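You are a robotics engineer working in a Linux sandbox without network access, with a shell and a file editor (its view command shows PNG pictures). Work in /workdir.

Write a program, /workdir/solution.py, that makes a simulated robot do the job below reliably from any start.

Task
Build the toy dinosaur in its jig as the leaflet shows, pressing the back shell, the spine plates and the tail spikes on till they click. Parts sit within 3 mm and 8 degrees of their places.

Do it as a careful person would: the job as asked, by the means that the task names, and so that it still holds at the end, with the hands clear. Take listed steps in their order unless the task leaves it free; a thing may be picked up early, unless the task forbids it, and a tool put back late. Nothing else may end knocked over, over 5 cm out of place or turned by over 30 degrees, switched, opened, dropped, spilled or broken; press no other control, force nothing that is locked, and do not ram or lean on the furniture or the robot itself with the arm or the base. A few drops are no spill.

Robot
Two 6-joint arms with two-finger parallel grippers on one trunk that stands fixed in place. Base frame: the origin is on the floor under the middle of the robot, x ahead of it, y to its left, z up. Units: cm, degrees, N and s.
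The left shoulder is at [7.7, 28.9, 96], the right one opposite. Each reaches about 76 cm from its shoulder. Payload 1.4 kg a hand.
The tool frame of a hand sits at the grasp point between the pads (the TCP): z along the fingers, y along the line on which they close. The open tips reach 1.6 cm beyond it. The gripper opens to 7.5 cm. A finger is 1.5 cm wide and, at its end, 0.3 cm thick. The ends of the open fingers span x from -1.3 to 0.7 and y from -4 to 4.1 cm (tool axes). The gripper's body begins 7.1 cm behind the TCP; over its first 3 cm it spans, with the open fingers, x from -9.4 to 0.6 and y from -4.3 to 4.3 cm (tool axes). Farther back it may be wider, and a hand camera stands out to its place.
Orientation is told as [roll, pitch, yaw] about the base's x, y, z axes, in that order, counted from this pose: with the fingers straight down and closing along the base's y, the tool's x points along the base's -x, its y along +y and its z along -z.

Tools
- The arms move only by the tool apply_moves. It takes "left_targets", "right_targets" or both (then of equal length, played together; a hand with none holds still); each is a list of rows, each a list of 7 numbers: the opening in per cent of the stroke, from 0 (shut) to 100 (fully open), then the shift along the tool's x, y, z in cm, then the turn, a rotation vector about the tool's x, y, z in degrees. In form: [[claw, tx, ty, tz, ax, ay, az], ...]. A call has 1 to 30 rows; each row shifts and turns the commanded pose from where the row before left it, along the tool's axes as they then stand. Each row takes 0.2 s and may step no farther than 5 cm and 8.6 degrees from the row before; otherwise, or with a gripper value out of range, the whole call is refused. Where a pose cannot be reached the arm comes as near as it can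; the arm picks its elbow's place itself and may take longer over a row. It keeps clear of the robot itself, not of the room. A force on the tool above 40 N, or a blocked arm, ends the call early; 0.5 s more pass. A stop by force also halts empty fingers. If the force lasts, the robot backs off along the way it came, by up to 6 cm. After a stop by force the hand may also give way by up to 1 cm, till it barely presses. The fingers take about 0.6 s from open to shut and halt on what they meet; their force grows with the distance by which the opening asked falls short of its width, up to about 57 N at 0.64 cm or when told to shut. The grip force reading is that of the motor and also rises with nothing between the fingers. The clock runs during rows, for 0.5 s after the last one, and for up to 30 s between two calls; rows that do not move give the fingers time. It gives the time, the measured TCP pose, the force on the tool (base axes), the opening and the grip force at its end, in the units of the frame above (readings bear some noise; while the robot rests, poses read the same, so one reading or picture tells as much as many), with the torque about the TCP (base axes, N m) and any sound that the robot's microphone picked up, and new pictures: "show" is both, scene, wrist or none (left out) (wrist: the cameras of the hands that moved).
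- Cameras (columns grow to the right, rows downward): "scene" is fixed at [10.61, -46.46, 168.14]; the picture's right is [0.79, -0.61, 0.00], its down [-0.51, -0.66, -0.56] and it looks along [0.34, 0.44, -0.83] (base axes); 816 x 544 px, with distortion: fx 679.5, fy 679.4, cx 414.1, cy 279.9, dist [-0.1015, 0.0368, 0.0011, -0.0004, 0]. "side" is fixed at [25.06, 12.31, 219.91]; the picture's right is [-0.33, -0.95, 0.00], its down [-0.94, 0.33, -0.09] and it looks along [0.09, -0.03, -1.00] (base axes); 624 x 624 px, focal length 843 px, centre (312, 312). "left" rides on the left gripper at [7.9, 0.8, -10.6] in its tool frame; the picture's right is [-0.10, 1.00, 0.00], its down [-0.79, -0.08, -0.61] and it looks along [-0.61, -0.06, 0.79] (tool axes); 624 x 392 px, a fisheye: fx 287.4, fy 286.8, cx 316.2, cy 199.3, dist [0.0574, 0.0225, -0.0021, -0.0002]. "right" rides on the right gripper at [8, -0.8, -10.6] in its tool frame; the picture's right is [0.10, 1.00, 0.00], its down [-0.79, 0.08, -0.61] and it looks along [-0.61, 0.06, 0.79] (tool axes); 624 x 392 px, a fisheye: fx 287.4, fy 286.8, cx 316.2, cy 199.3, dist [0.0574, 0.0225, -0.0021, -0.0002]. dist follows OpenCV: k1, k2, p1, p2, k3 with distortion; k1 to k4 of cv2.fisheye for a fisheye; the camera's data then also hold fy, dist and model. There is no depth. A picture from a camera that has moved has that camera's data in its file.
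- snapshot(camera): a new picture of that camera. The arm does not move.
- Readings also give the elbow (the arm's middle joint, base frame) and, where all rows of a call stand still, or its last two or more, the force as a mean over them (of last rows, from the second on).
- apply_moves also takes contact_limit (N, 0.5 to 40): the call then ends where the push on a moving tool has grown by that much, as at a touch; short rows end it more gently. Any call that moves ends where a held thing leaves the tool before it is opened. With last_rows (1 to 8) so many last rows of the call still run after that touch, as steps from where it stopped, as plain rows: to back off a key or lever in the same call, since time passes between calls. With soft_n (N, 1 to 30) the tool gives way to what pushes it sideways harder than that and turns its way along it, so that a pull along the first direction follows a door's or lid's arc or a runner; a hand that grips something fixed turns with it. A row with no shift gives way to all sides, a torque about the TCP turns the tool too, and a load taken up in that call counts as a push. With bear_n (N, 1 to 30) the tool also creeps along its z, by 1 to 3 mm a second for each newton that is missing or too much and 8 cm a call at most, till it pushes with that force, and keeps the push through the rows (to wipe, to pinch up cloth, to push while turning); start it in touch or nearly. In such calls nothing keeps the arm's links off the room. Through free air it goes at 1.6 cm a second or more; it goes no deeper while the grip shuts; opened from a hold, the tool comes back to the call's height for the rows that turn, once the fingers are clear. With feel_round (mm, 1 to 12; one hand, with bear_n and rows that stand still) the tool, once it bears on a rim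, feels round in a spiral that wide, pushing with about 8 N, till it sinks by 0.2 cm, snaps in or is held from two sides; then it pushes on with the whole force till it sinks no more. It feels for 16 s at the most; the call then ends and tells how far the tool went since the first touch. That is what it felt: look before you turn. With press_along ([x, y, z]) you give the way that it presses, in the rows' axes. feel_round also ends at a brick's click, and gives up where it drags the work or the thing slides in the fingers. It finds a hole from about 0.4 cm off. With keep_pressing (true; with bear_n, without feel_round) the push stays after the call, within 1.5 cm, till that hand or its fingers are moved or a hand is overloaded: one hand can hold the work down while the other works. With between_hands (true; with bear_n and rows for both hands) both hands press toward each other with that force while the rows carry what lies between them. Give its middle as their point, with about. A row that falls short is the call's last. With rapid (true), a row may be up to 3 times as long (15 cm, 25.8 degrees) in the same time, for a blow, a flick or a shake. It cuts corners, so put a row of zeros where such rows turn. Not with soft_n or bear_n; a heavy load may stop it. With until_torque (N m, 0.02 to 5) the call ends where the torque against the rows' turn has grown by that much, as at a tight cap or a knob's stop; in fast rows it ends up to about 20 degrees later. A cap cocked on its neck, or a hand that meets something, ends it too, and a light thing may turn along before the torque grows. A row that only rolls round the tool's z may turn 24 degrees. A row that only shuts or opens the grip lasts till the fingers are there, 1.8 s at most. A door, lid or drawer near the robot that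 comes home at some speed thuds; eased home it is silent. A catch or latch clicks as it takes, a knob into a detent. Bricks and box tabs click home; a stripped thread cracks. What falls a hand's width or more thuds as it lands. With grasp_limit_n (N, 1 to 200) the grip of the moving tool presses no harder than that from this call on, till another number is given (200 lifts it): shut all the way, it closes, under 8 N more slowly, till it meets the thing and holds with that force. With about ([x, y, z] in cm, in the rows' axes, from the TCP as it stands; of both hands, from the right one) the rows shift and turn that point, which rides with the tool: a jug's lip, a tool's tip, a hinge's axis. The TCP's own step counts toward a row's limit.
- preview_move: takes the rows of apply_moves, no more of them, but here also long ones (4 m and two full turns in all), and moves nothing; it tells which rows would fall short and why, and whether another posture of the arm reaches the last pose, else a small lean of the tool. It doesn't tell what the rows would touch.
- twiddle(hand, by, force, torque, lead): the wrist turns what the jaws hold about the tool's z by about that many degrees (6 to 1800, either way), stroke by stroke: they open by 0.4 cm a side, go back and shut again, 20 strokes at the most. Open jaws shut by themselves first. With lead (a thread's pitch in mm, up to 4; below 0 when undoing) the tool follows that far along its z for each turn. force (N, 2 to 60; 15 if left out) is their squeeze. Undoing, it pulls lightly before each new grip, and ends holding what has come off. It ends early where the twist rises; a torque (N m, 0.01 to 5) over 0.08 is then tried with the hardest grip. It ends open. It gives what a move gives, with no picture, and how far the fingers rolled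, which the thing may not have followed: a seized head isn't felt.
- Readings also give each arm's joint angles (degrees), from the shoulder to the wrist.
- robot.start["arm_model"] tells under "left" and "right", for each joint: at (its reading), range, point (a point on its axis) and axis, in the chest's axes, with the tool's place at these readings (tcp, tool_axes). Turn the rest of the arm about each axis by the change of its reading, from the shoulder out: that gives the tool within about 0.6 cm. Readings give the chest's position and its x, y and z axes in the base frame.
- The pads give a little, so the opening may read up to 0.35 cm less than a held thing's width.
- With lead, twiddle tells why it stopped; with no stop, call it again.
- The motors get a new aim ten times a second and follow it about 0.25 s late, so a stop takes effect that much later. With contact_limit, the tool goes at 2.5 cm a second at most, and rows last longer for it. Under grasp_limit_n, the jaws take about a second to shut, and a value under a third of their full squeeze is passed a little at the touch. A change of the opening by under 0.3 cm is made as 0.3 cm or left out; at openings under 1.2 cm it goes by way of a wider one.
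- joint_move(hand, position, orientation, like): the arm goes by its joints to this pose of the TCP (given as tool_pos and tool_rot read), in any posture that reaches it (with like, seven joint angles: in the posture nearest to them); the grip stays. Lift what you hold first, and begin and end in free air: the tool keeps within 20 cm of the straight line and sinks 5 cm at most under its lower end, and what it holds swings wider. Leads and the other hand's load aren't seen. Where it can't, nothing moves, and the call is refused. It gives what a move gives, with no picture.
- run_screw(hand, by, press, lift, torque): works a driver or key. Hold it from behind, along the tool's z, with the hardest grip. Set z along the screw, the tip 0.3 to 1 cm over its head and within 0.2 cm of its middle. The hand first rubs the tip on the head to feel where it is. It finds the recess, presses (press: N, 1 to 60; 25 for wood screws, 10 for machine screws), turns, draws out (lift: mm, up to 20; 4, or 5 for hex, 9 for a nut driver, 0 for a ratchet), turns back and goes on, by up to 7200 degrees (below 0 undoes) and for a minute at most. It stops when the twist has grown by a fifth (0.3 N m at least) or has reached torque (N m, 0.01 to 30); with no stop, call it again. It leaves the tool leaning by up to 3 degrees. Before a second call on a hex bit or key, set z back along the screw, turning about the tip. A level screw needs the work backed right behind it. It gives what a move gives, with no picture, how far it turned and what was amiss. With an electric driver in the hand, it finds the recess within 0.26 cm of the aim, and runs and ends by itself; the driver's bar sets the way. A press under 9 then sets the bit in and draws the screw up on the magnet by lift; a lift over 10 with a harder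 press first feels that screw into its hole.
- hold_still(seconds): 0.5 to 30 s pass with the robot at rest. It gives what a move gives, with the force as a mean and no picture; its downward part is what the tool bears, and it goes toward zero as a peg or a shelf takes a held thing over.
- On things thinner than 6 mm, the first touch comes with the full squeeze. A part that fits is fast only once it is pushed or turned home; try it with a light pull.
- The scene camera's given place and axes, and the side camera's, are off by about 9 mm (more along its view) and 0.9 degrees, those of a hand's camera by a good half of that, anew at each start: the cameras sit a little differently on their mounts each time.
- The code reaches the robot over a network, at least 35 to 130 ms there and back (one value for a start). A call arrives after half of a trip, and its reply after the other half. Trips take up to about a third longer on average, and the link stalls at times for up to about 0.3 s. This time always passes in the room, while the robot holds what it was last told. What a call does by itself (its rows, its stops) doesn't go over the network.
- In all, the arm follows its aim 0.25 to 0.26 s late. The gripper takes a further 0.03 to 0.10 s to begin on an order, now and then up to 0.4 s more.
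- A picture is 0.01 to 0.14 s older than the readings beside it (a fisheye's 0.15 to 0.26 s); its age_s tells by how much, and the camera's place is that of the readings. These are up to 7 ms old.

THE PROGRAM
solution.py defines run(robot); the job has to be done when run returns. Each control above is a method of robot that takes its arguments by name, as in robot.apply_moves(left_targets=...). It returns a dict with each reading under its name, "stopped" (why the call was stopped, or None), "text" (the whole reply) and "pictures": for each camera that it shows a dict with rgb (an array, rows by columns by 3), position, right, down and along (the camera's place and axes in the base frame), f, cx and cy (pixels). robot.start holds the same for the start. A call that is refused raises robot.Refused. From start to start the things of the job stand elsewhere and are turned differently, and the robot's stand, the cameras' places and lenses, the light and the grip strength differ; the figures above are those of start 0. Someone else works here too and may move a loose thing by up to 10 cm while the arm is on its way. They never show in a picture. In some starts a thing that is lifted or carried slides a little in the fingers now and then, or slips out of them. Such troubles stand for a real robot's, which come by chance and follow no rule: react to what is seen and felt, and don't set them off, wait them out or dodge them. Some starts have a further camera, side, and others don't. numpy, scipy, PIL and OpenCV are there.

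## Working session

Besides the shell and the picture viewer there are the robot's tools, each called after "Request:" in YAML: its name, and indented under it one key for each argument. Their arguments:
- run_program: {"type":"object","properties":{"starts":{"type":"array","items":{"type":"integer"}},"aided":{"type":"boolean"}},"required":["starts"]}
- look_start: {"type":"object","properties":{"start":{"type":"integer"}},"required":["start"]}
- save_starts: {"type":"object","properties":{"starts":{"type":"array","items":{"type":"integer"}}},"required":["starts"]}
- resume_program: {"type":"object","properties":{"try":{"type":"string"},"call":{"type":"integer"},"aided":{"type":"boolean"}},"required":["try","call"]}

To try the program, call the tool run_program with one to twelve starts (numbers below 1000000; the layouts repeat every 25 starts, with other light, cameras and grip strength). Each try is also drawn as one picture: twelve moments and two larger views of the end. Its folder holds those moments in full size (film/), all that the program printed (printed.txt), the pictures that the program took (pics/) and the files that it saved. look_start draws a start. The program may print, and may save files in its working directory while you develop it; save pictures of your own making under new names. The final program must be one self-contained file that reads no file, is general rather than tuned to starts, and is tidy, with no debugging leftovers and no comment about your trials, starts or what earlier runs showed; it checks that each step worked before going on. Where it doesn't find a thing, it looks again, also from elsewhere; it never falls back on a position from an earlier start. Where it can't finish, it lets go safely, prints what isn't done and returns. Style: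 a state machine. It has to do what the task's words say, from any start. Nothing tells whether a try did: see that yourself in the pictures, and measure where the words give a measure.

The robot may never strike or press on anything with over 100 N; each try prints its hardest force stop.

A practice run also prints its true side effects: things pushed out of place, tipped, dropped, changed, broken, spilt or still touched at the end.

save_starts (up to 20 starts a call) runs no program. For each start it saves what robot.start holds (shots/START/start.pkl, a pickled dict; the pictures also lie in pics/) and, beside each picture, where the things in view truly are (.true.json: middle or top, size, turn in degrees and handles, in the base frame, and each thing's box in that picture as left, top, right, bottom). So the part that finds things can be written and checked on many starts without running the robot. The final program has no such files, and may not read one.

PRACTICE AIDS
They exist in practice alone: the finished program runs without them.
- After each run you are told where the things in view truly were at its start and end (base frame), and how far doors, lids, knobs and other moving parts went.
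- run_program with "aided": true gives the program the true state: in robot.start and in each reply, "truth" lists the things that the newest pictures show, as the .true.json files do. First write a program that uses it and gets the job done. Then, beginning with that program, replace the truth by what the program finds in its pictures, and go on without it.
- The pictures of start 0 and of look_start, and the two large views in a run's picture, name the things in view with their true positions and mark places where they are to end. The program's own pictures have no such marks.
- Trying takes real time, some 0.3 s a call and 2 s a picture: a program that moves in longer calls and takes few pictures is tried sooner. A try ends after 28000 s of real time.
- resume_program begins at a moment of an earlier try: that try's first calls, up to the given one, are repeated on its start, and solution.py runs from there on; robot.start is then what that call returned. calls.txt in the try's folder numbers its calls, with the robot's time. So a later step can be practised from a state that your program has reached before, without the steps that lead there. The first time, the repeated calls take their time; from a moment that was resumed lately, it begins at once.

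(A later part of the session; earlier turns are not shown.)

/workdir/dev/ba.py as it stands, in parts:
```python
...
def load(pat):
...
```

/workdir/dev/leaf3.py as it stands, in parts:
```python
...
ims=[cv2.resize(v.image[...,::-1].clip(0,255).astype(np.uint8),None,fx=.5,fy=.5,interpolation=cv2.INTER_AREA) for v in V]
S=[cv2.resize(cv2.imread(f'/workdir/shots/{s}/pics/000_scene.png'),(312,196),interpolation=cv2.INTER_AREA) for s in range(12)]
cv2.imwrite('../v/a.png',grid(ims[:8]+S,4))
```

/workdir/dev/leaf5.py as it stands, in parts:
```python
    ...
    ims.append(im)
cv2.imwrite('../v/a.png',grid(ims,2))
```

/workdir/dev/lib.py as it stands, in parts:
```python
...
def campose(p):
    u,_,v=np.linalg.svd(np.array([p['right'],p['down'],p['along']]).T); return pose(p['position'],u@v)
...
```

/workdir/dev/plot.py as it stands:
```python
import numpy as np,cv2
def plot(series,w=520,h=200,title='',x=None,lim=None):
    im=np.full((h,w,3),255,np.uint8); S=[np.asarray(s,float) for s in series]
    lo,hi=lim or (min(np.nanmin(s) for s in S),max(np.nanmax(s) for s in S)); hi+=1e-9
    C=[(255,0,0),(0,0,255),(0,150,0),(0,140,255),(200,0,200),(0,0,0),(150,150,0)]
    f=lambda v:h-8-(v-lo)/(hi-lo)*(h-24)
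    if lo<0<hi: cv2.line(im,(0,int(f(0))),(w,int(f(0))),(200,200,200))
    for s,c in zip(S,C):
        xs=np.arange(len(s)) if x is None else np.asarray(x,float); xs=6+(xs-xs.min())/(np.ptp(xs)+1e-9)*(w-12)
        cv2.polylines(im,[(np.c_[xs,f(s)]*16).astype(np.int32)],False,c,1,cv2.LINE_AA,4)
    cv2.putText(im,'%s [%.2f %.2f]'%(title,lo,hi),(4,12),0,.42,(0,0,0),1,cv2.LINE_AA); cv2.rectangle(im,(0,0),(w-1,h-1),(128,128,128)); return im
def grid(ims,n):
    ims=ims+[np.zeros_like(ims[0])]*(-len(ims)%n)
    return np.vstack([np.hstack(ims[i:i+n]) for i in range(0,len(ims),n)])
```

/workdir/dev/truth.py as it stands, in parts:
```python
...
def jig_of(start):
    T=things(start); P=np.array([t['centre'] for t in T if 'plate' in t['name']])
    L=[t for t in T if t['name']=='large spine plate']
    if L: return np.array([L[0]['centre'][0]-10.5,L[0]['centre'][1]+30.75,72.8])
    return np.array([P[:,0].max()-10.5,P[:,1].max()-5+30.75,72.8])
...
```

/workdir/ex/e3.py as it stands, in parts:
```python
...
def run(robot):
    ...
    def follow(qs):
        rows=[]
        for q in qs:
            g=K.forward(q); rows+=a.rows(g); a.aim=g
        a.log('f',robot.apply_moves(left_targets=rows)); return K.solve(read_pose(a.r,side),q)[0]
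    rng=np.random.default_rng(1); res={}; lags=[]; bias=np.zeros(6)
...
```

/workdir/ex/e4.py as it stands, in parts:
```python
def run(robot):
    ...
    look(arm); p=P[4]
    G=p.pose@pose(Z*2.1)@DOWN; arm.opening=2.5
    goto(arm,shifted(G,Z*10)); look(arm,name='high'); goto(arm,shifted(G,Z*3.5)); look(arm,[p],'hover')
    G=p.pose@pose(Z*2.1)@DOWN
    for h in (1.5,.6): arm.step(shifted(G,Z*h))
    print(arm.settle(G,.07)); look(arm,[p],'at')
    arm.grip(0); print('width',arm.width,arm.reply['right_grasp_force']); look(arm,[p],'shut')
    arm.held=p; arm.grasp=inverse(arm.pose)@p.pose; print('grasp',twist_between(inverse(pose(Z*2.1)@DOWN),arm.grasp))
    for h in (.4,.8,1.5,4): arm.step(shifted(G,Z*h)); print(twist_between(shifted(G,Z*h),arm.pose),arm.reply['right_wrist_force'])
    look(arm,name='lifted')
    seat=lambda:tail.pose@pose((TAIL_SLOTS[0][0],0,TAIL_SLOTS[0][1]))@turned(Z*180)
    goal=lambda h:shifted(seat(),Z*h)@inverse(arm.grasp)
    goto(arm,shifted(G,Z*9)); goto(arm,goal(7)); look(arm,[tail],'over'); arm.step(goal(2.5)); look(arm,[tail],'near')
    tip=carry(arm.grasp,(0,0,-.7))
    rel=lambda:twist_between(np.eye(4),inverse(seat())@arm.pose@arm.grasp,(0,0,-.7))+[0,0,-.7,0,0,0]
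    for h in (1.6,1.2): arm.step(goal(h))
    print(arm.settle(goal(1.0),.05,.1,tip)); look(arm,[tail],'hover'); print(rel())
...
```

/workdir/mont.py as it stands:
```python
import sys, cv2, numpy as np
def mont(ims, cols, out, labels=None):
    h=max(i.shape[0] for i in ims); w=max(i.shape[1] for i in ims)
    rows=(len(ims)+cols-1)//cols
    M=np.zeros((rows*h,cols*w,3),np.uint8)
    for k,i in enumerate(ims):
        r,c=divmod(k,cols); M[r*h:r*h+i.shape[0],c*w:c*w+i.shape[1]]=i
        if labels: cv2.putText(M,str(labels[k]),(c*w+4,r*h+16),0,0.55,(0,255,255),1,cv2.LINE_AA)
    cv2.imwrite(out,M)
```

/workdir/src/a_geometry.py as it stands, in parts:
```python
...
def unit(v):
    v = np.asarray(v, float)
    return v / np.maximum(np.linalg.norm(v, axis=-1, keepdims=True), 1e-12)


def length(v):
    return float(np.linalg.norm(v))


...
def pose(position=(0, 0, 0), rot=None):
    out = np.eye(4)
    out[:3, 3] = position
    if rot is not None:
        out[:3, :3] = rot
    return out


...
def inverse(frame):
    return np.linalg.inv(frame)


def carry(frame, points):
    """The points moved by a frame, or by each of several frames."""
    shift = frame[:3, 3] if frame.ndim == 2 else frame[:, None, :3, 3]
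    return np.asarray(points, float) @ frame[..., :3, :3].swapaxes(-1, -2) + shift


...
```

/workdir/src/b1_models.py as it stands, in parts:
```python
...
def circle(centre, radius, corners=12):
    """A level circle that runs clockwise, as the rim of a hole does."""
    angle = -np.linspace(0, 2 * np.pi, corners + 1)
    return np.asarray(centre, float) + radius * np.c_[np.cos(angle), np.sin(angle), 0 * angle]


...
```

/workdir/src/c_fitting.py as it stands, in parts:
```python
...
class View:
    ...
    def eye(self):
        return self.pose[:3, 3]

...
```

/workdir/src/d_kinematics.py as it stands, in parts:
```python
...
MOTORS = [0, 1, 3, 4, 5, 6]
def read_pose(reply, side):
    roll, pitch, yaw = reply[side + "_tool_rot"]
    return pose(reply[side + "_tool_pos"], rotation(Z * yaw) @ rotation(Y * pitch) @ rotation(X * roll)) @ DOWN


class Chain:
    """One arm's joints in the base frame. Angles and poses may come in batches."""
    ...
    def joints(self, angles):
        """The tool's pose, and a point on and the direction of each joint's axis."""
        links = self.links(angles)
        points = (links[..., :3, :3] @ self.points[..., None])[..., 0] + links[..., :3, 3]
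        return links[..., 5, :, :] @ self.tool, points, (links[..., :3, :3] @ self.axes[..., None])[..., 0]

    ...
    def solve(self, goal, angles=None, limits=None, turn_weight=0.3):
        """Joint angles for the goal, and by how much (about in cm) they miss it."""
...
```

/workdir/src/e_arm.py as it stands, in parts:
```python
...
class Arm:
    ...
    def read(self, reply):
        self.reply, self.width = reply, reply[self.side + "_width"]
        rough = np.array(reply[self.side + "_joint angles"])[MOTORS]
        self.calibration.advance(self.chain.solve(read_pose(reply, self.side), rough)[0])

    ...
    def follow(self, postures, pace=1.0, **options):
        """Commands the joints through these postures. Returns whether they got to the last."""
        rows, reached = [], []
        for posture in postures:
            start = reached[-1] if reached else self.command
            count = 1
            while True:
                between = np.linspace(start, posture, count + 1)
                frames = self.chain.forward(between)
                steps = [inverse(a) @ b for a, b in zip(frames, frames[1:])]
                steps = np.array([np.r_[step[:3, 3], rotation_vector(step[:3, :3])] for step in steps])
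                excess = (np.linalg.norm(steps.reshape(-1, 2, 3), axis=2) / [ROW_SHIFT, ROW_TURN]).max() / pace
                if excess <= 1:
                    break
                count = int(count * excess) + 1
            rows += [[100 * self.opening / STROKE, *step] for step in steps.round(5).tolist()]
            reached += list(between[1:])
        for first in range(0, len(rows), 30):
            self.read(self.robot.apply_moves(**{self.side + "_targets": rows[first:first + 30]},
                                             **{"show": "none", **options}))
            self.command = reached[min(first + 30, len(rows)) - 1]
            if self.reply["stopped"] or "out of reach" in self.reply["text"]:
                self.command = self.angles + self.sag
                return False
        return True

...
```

View /workdir/runs/014_start45/film.png

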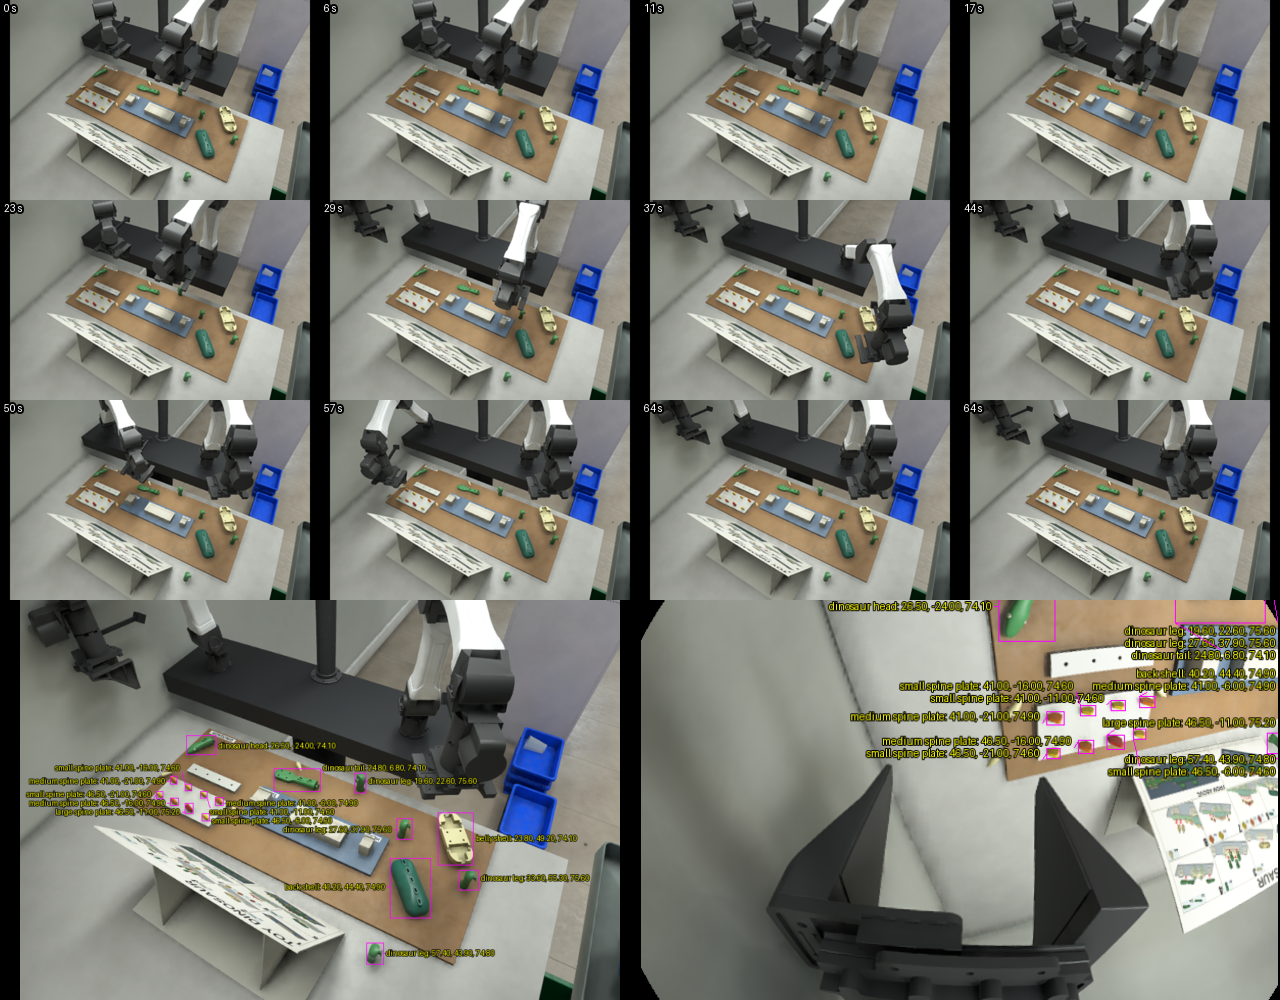

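```bash
cd /workdir && cat > dev/rep.py <<'E'
from lib import *
def replies(run):
    f=open(glob.glob(f'/workdir/runs/{run}/replies.pkl')[0],'rb'); st=pickle.load(f); out=[]
    while True:
        try: out.append(pickle.load(f))
        except EOFError: return st,out
E
cd dev; python3 - <<'E'
from rep import *
for run,ks in (('014_start45',(23,41)),('014_start34',(32,))):
    st,R=replies(run)
    for k in ks:
        n,kw,r=R[k-1]; side='left' if 'left_targets' in kw else 'right'
        print(run,side,r[side+'_joint angles'],r[side+'_tool_pos'],r[side+'_elbow'],r[side+'_wrist_force'],len(kw[side+'_targets']))
        print(Chain(st,side).joints(np.array(r[side+'_joint angles'])[MOTORS])[1].round(1).tolist())
E
```

```text
014_start45 right [-17.8, 5.5, 0.0, 99.2, 70.3, 79.2, -2.2] [33.01, -35.63, 97.82] [10.3, -31.39, 122.3] [0.9, 3.4, -0.4] 17
[[6.0, -30.0, 91.9], [7.9, -30.6, 96.0], [10.3, -31.4, 122.3], [34.3, -39.1, 121.9], [38.7, -40.5, 114.8], [35.4, -38.8, 111.0]]
014_start45 right [-17.6, 7.8, 0.0, 100.5, 70.8, 80.8, -3.7] [32.19, -35.82, 96.25] [11.3, -31.69, 122.21] [2.3, 2.6, -0.3] 13
[[6.0, -30.0, 91.9], [7.9, -30.6, 96.0], [11.3, -31.7, 122.1], [35.3, -39.3, 120.2], [39.2, -40.5, 112.8], [35.6, -38.8, 109.3]]
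014_start34 left [-20.0, 16.1, 0.0, 103.4, 74.1, 91.5, -2.1] [28.03, 38.64, 92.21] [14.8, 33.19, 121.39] [0.0, -1.2, 0.1] 9
[[6.0, 30.0, 91.9], [7.9, 30.7, 96.0], [14.7, 33.2, 121.3], [37.5, 41.5, 114.5], [39.5, 42.2, 106.4], [35.1, 40.7, 103.9]]
```

```bash
cd /workdir && python3 - <<'E'
import cv2,numpy as np,glob
a=cv2.imread('runs/014_start34/film.png')[600:,:640]; b=cv2.imread('runs/013_start38/film.png')[600:,:640];c=cv2.imread('runs/013_start47/film.png')[600:,:640]
d=cv2.resize(cv2.imread('runs/014_start34/pics/000_scene.png'),(640,a.shape[0]))
cv2.imwrite('v/a.png',np.vstack([np.hstack([a,d]),np.hstack([b,c])]))
ims=[cv2.resize(cv2.imread(f'shots/{s}/pics/000_scene.png'),(384,256)) for s in range(25)]
for s,i in enumerate(ims): cv2.putText(i,str(s),(5,20),0,.7,(0,0,255),2)
cv2.imwrite('v/b.png',np.vstack([np.hstack(ims[i:i+5]) for i in range(0,25,5)]))
E
```

```text
(no output)
```

View /workdir/v/a.png

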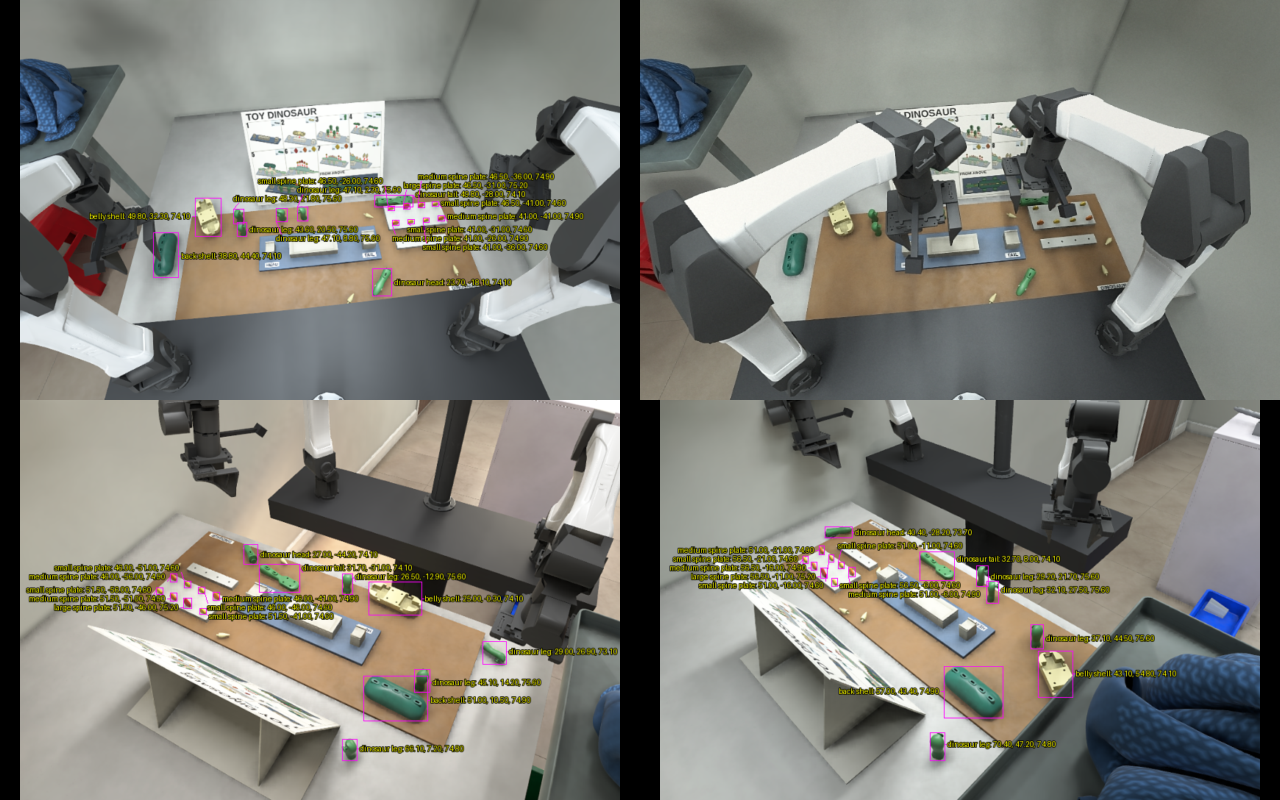

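View /workdir/v/b.png

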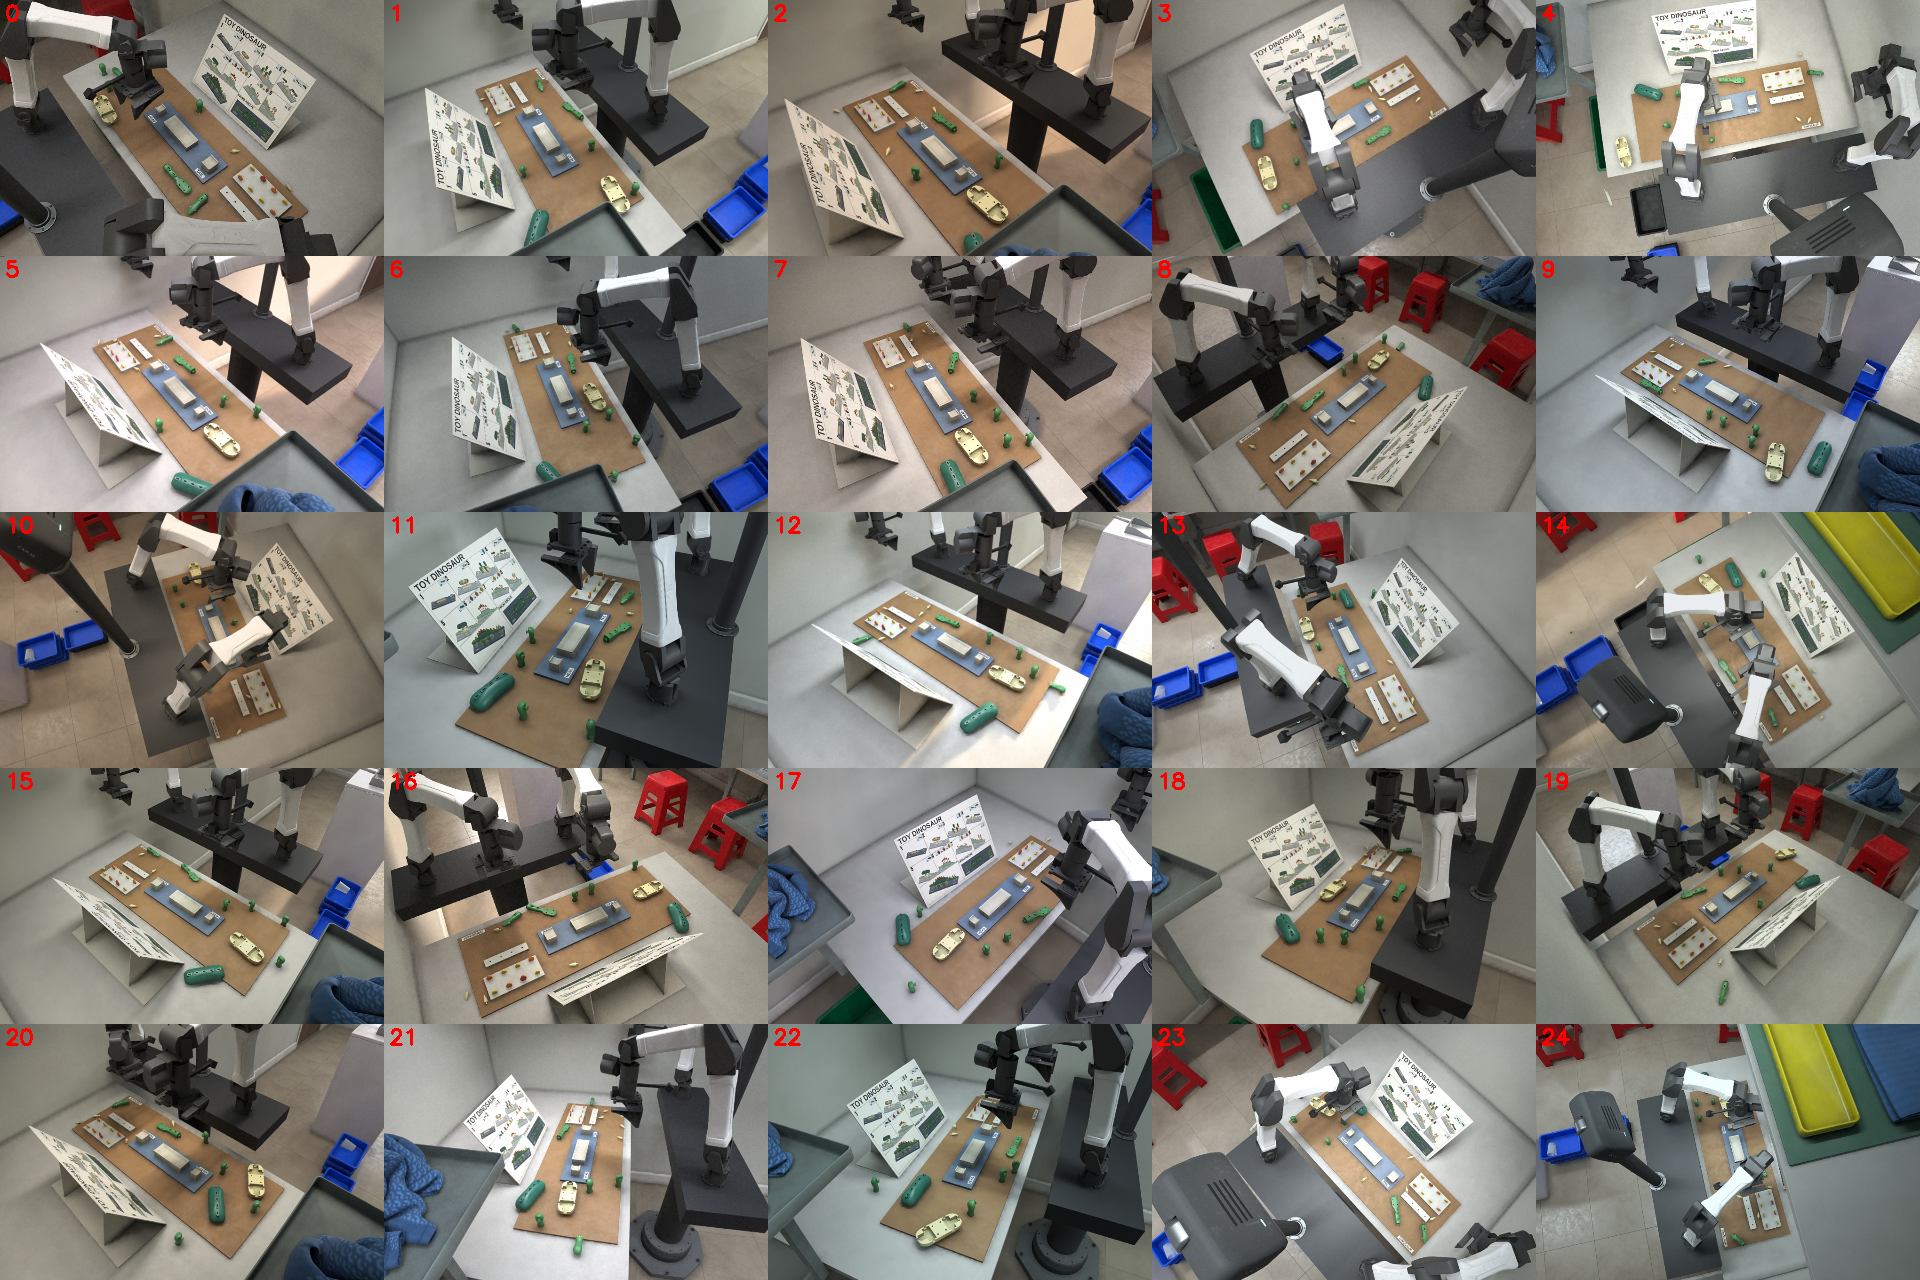

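```bash
cd /workdir/dev && cat > room1.py <<'E'
from truth import *
def cam(s,name='scene'):
    p=pickle.load(open(f'../shots/{s}/start.pkl','rb'))['pictures'][name]
    K=np.array([[p['f'],0,p['cx']],[0,p.get('fy',p['f']),p['cy']],[0,0,1]]); return p,K,np.array(p.get('dist',[0]*5),float),pose(-jig_of(s))@campose(p)
def ray(s,px):
    p,K,d,F=cam(s); u=cv2.undistortPoints(np.array([[px]],float),K,d).ravel(); return F[:3,3],unit(F[:3,:3]@np.r_[u,1])
def proj(s,P,name='scene'):
    p,K,d,F=cam(s,name); L=carry(inverse(F),P); return cv2.projectPoints(L,np.zeros(3),np.zeros(3),K,d)[0].reshape(-1,2),L
def tri(obs):
    A=0;b=0;R=[ray(s,px) for s,px in obs]
    for e,r in R: M=np.eye(3)-np.outer(r,r); A=A+M; b=b+M@e
    x=np.linalg.solve(A,b); return x,np.array([length(np.cross(x-e,r)) for e,r in R]).round(1)
if __name__=='__main__':
    obs=[(17,(180.6,304)),(22,(180.6,259)),(21,(253,272)),(18,(149,232)),(12,(727,287)),(9,(686,310)),(20,(676,327)),(15,(703,331)),(5,(610,372)),(6,(457,442)),(7,(525,455)),(1,(484,431)),(2,(697,348))]
    print(tri(obs)); print(tri(obs[:4])); print(tri(obs[4:]))
    print([ (s,jig_of(s)[:2].tolist()) for s in range(25)])
E
python3 room1.py
```

```text
(array([ 6.335, 47.591, 38.057]), array([1.8, 1.7, 0.5, 1.6, 1.3, 2.9, 1.7, 2.2, 2.1, 0.4, 0.6, 1.8, 6. ]))
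(array([ 7.458, 45.939, 37.107]), array([0.8, 1.3, 0.7, 1.6]))
(array([ 6.276, 47.89 , 37.831]), array([1.1, 2.9, 2. , 1.9, 2.3, 0.8, 0.6, 1.5, 6. ]))
[(0, [46.0, 4.75]), (1, [41.0, 9.75]), (2, [51.0, 4.75]), (3, [36.0, 14.75]), (4, [41.0, 14.75]), (5, [46.0, 9.75]), (6, [46.0, 4.75]), (7, [51.0, 14.75]), (8, [51.0, 14.75]), (9, [36.0, -0.25]), (10, [36.0, -0.25]), (11, [36.0, 9.75]), (12, [46.0, 9.75]), (13, [41.0, -15.25]), (14, [41.0, 14.75]), (15, [46.0, 9.75]), (16, [46.0, 19.75]), (17, [51.0, 9.75]), (18, [36.0, 9.75]), (19, [36.0, 19.75]), (20, [36.0, 19.75]), (21, [51.0, 9.75]), (22, [46.0, 19.75]), (23, [41.0, 4.75]), (24, [36.0, 9.75])]
```

```bash
cd /workdir/dev && cat > room2.py <<'E'
from room1 import *
from plot import grid
def line(im,s,a,b,c):
    P=np.linspace(a,b,60); px,L=proj(s,P); ok=(L[:,2]>5)&(np.abs(L[:,:2]/L[:,2:]).max(1)<.9)
    if ok.sum()>1: cv2.polylines(im,[px[ok].astype(np.int32)],False,c,1,cv2.LINE_AA)
ims=[]
for s in (17,22,9,8,16,14):
    im=cam(s)[0]['rgb'][:,:,::-1].copy()
    c=np.array([6.5,47.3,37.7]); 
    line(im,s,c,c+X*40,(0,0,255)); line(im,s,c,c+Y*60,(0,255,0)); line(im,s,c,c-Z*110,(255,0,0))
    T=[(-20,-68,-.8),(55,-68,-.8),(55,52,-.8),(-20,52,-.8)]
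    for a,b in zip(T,T[1:]+T[:1]): line(im,s,np.array(a),np.array(b),(0,255,255))
    cv2.putText(im,str(s),(5,20),0,.7,(0,0,255),2); ims.append(im)
cv2.imwrite('../v/a.png',grid(ims,2))
E
python3 room2.py
```

```text
(no output)
```

View /workdir/v/a.png

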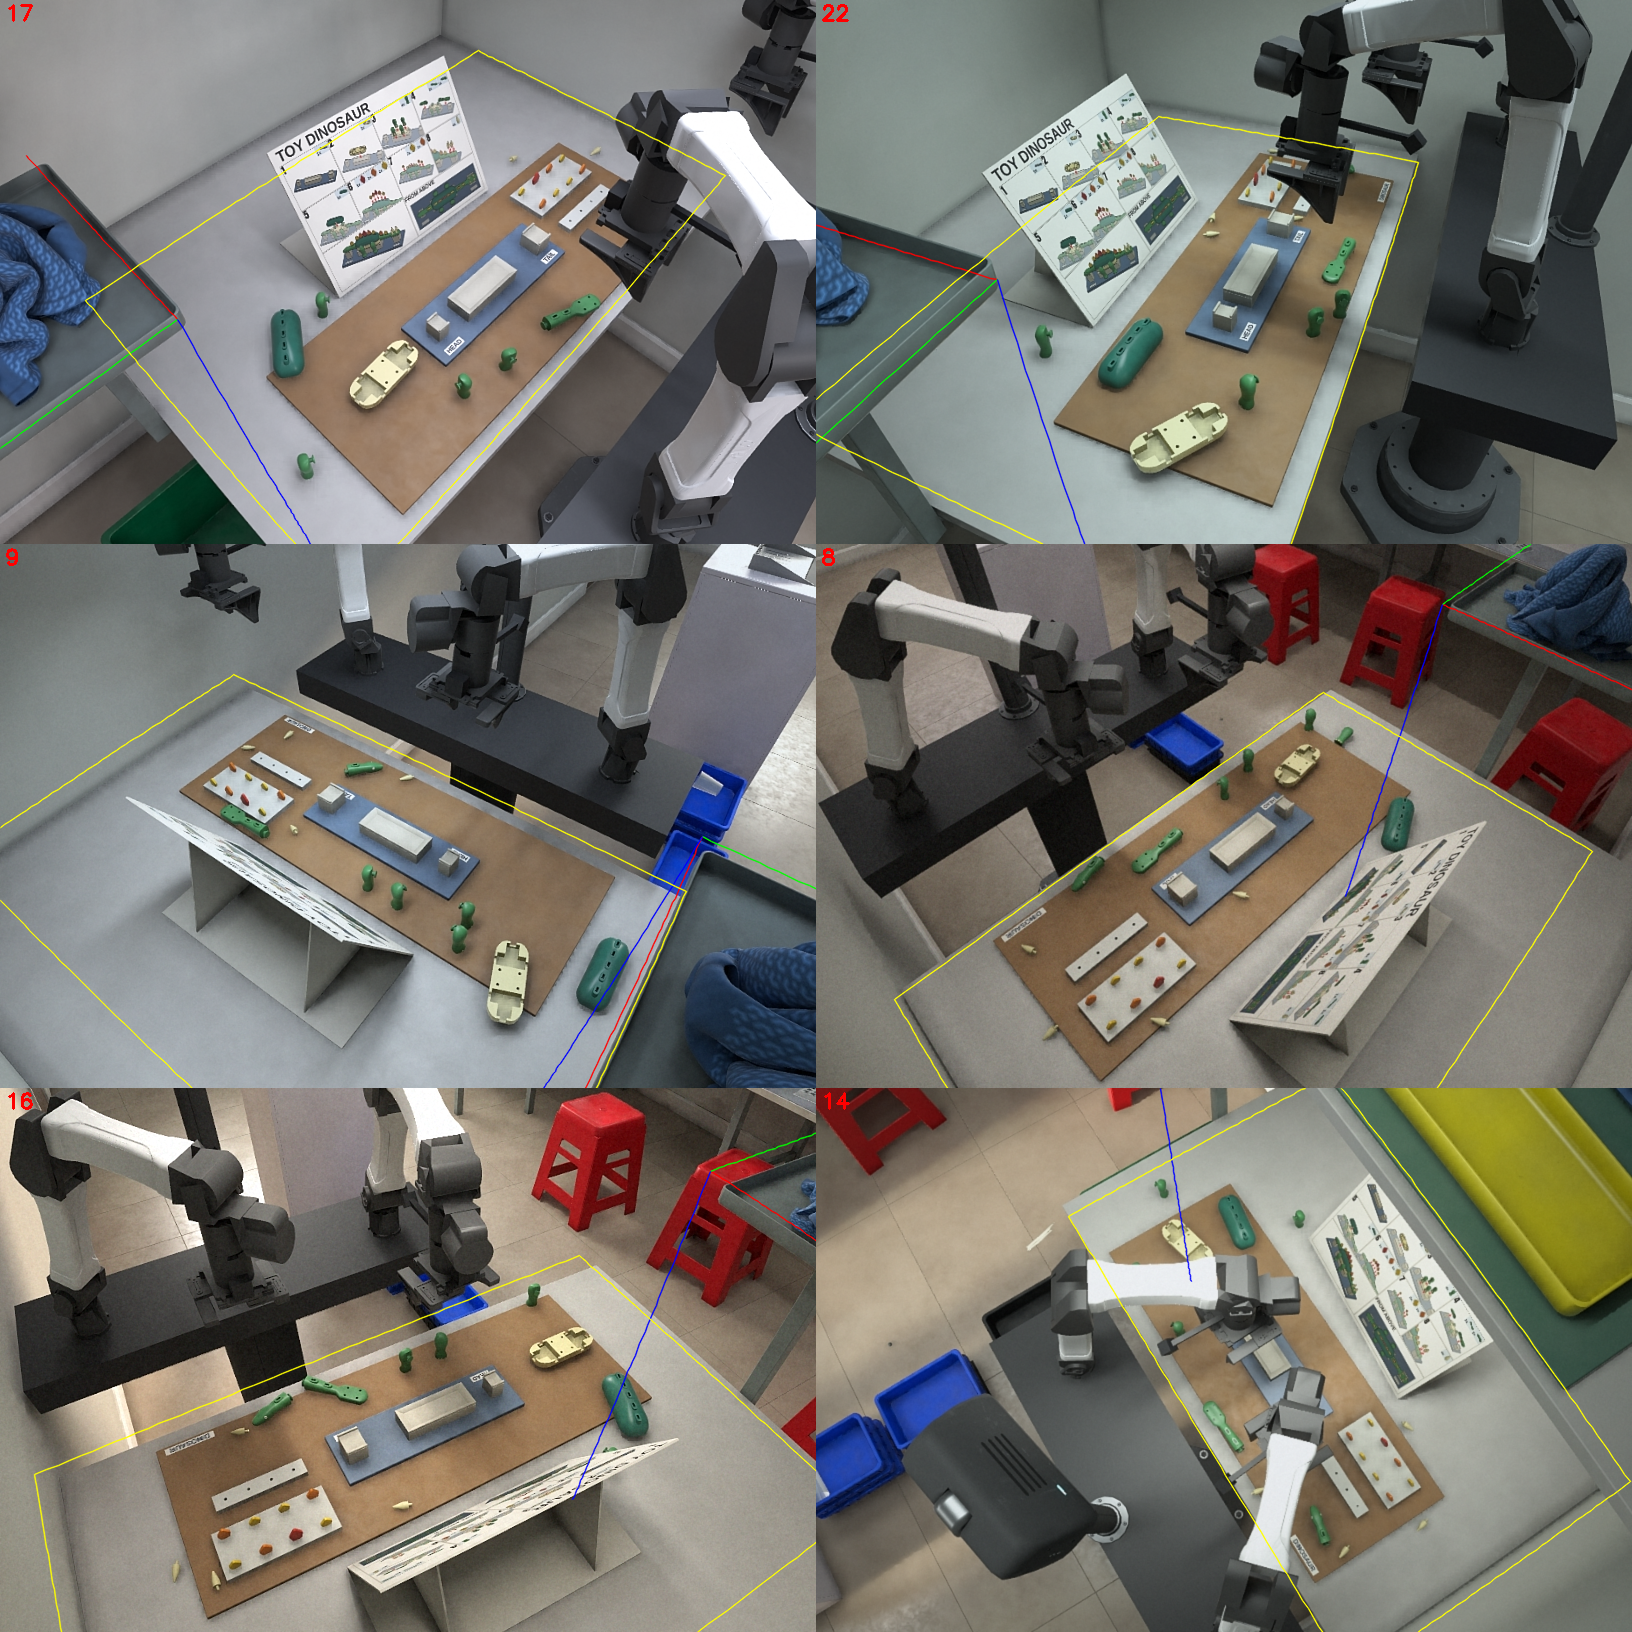

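```bash
cd /workdir/dev && cat > room3.py <<'E'
from room1 import *
from plot import grid
ims=[]
for s,side in ((22,'left'),(21,'left'),(16,'right'),(8,'right'),(12,'left'),(24,'left'),(6,'left'),(4,'right')):
    d=pickle.load(open(f'../shots/{s}/start.pkl','rb')); p,K,dd,F=cam(s)
    ch=Chain(d,side); q=np.array(d[side+'_joint angles'])[MOTORS]; T,P,A=ch.joints(q)
    out=A[4]*np.sign(A[4]@(P[4]-P[0]))
    if s==22: print(P-P[3],A,out,carry(inverse(T),P))
    S=[(P[2],5.5),(P[3],5),((P[2]+P[3])/2,4.5),(P[4],4.8),(P[4]+out*4,4.5),(P[4]-out*4,4.8),(P[5],4.5)]
    im=cv2.resize(p['rgb'][:,:,::-1],None,fx=2,fy=2); C=[]
    for c,r in S:
        px,L=proj(s,(c-jig_of(s))[None]); C.append(px[0]*2); cv2.circle(im,tuple((px[0]*2).astype(int)),int(2*r*K[0,0]/length(L[0])),(0,0,255),1,cv2.LINE_AA)
    px,L=proj(s,(T[:3,3]-jig_of(s))[None]); cv2.circle(im,tuple((px[0]*2).astype(int)),3,(0,255,0),-1)
    ims.append(cv2.getRectSubPix(im,(440,520),tuple(map(float,C[-1]))))
cv2.imwrite('../v/a.png',grid(ims,4))
E
python3 room3.py
```

```text
[[-31.274   8.261 -27.303]
 [-29.344   7.752 -23.213]
 [-24.247   6.398   2.659]
 [  0.      0.      0.   ]
 [  3.803  -1.011  -7.403]
 [ -0.012   0.025 -10.93 ]] [[ 0.     0.    -1.   ]
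 [ 0.255  0.967  0.   ]
 [ 0.255  0.967 -0.   ]
 [ 0.255  0.967 -0.   ]
 [ 0.967 -0.255 -0.002]
 [ 0.    -0.006  1.   ]] [ 0.967 -0.255 -0.002] [[ 26.867   8.094   3.332]
 [ 24.938   7.611  -0.762]
 [ 19.849   6.409 -26.643]
 [ -4.41    0.038 -24.03 ]
 [ -8.218  -1.008 -16.634]
 [ -4.403   0.002 -13.1  ]]
```

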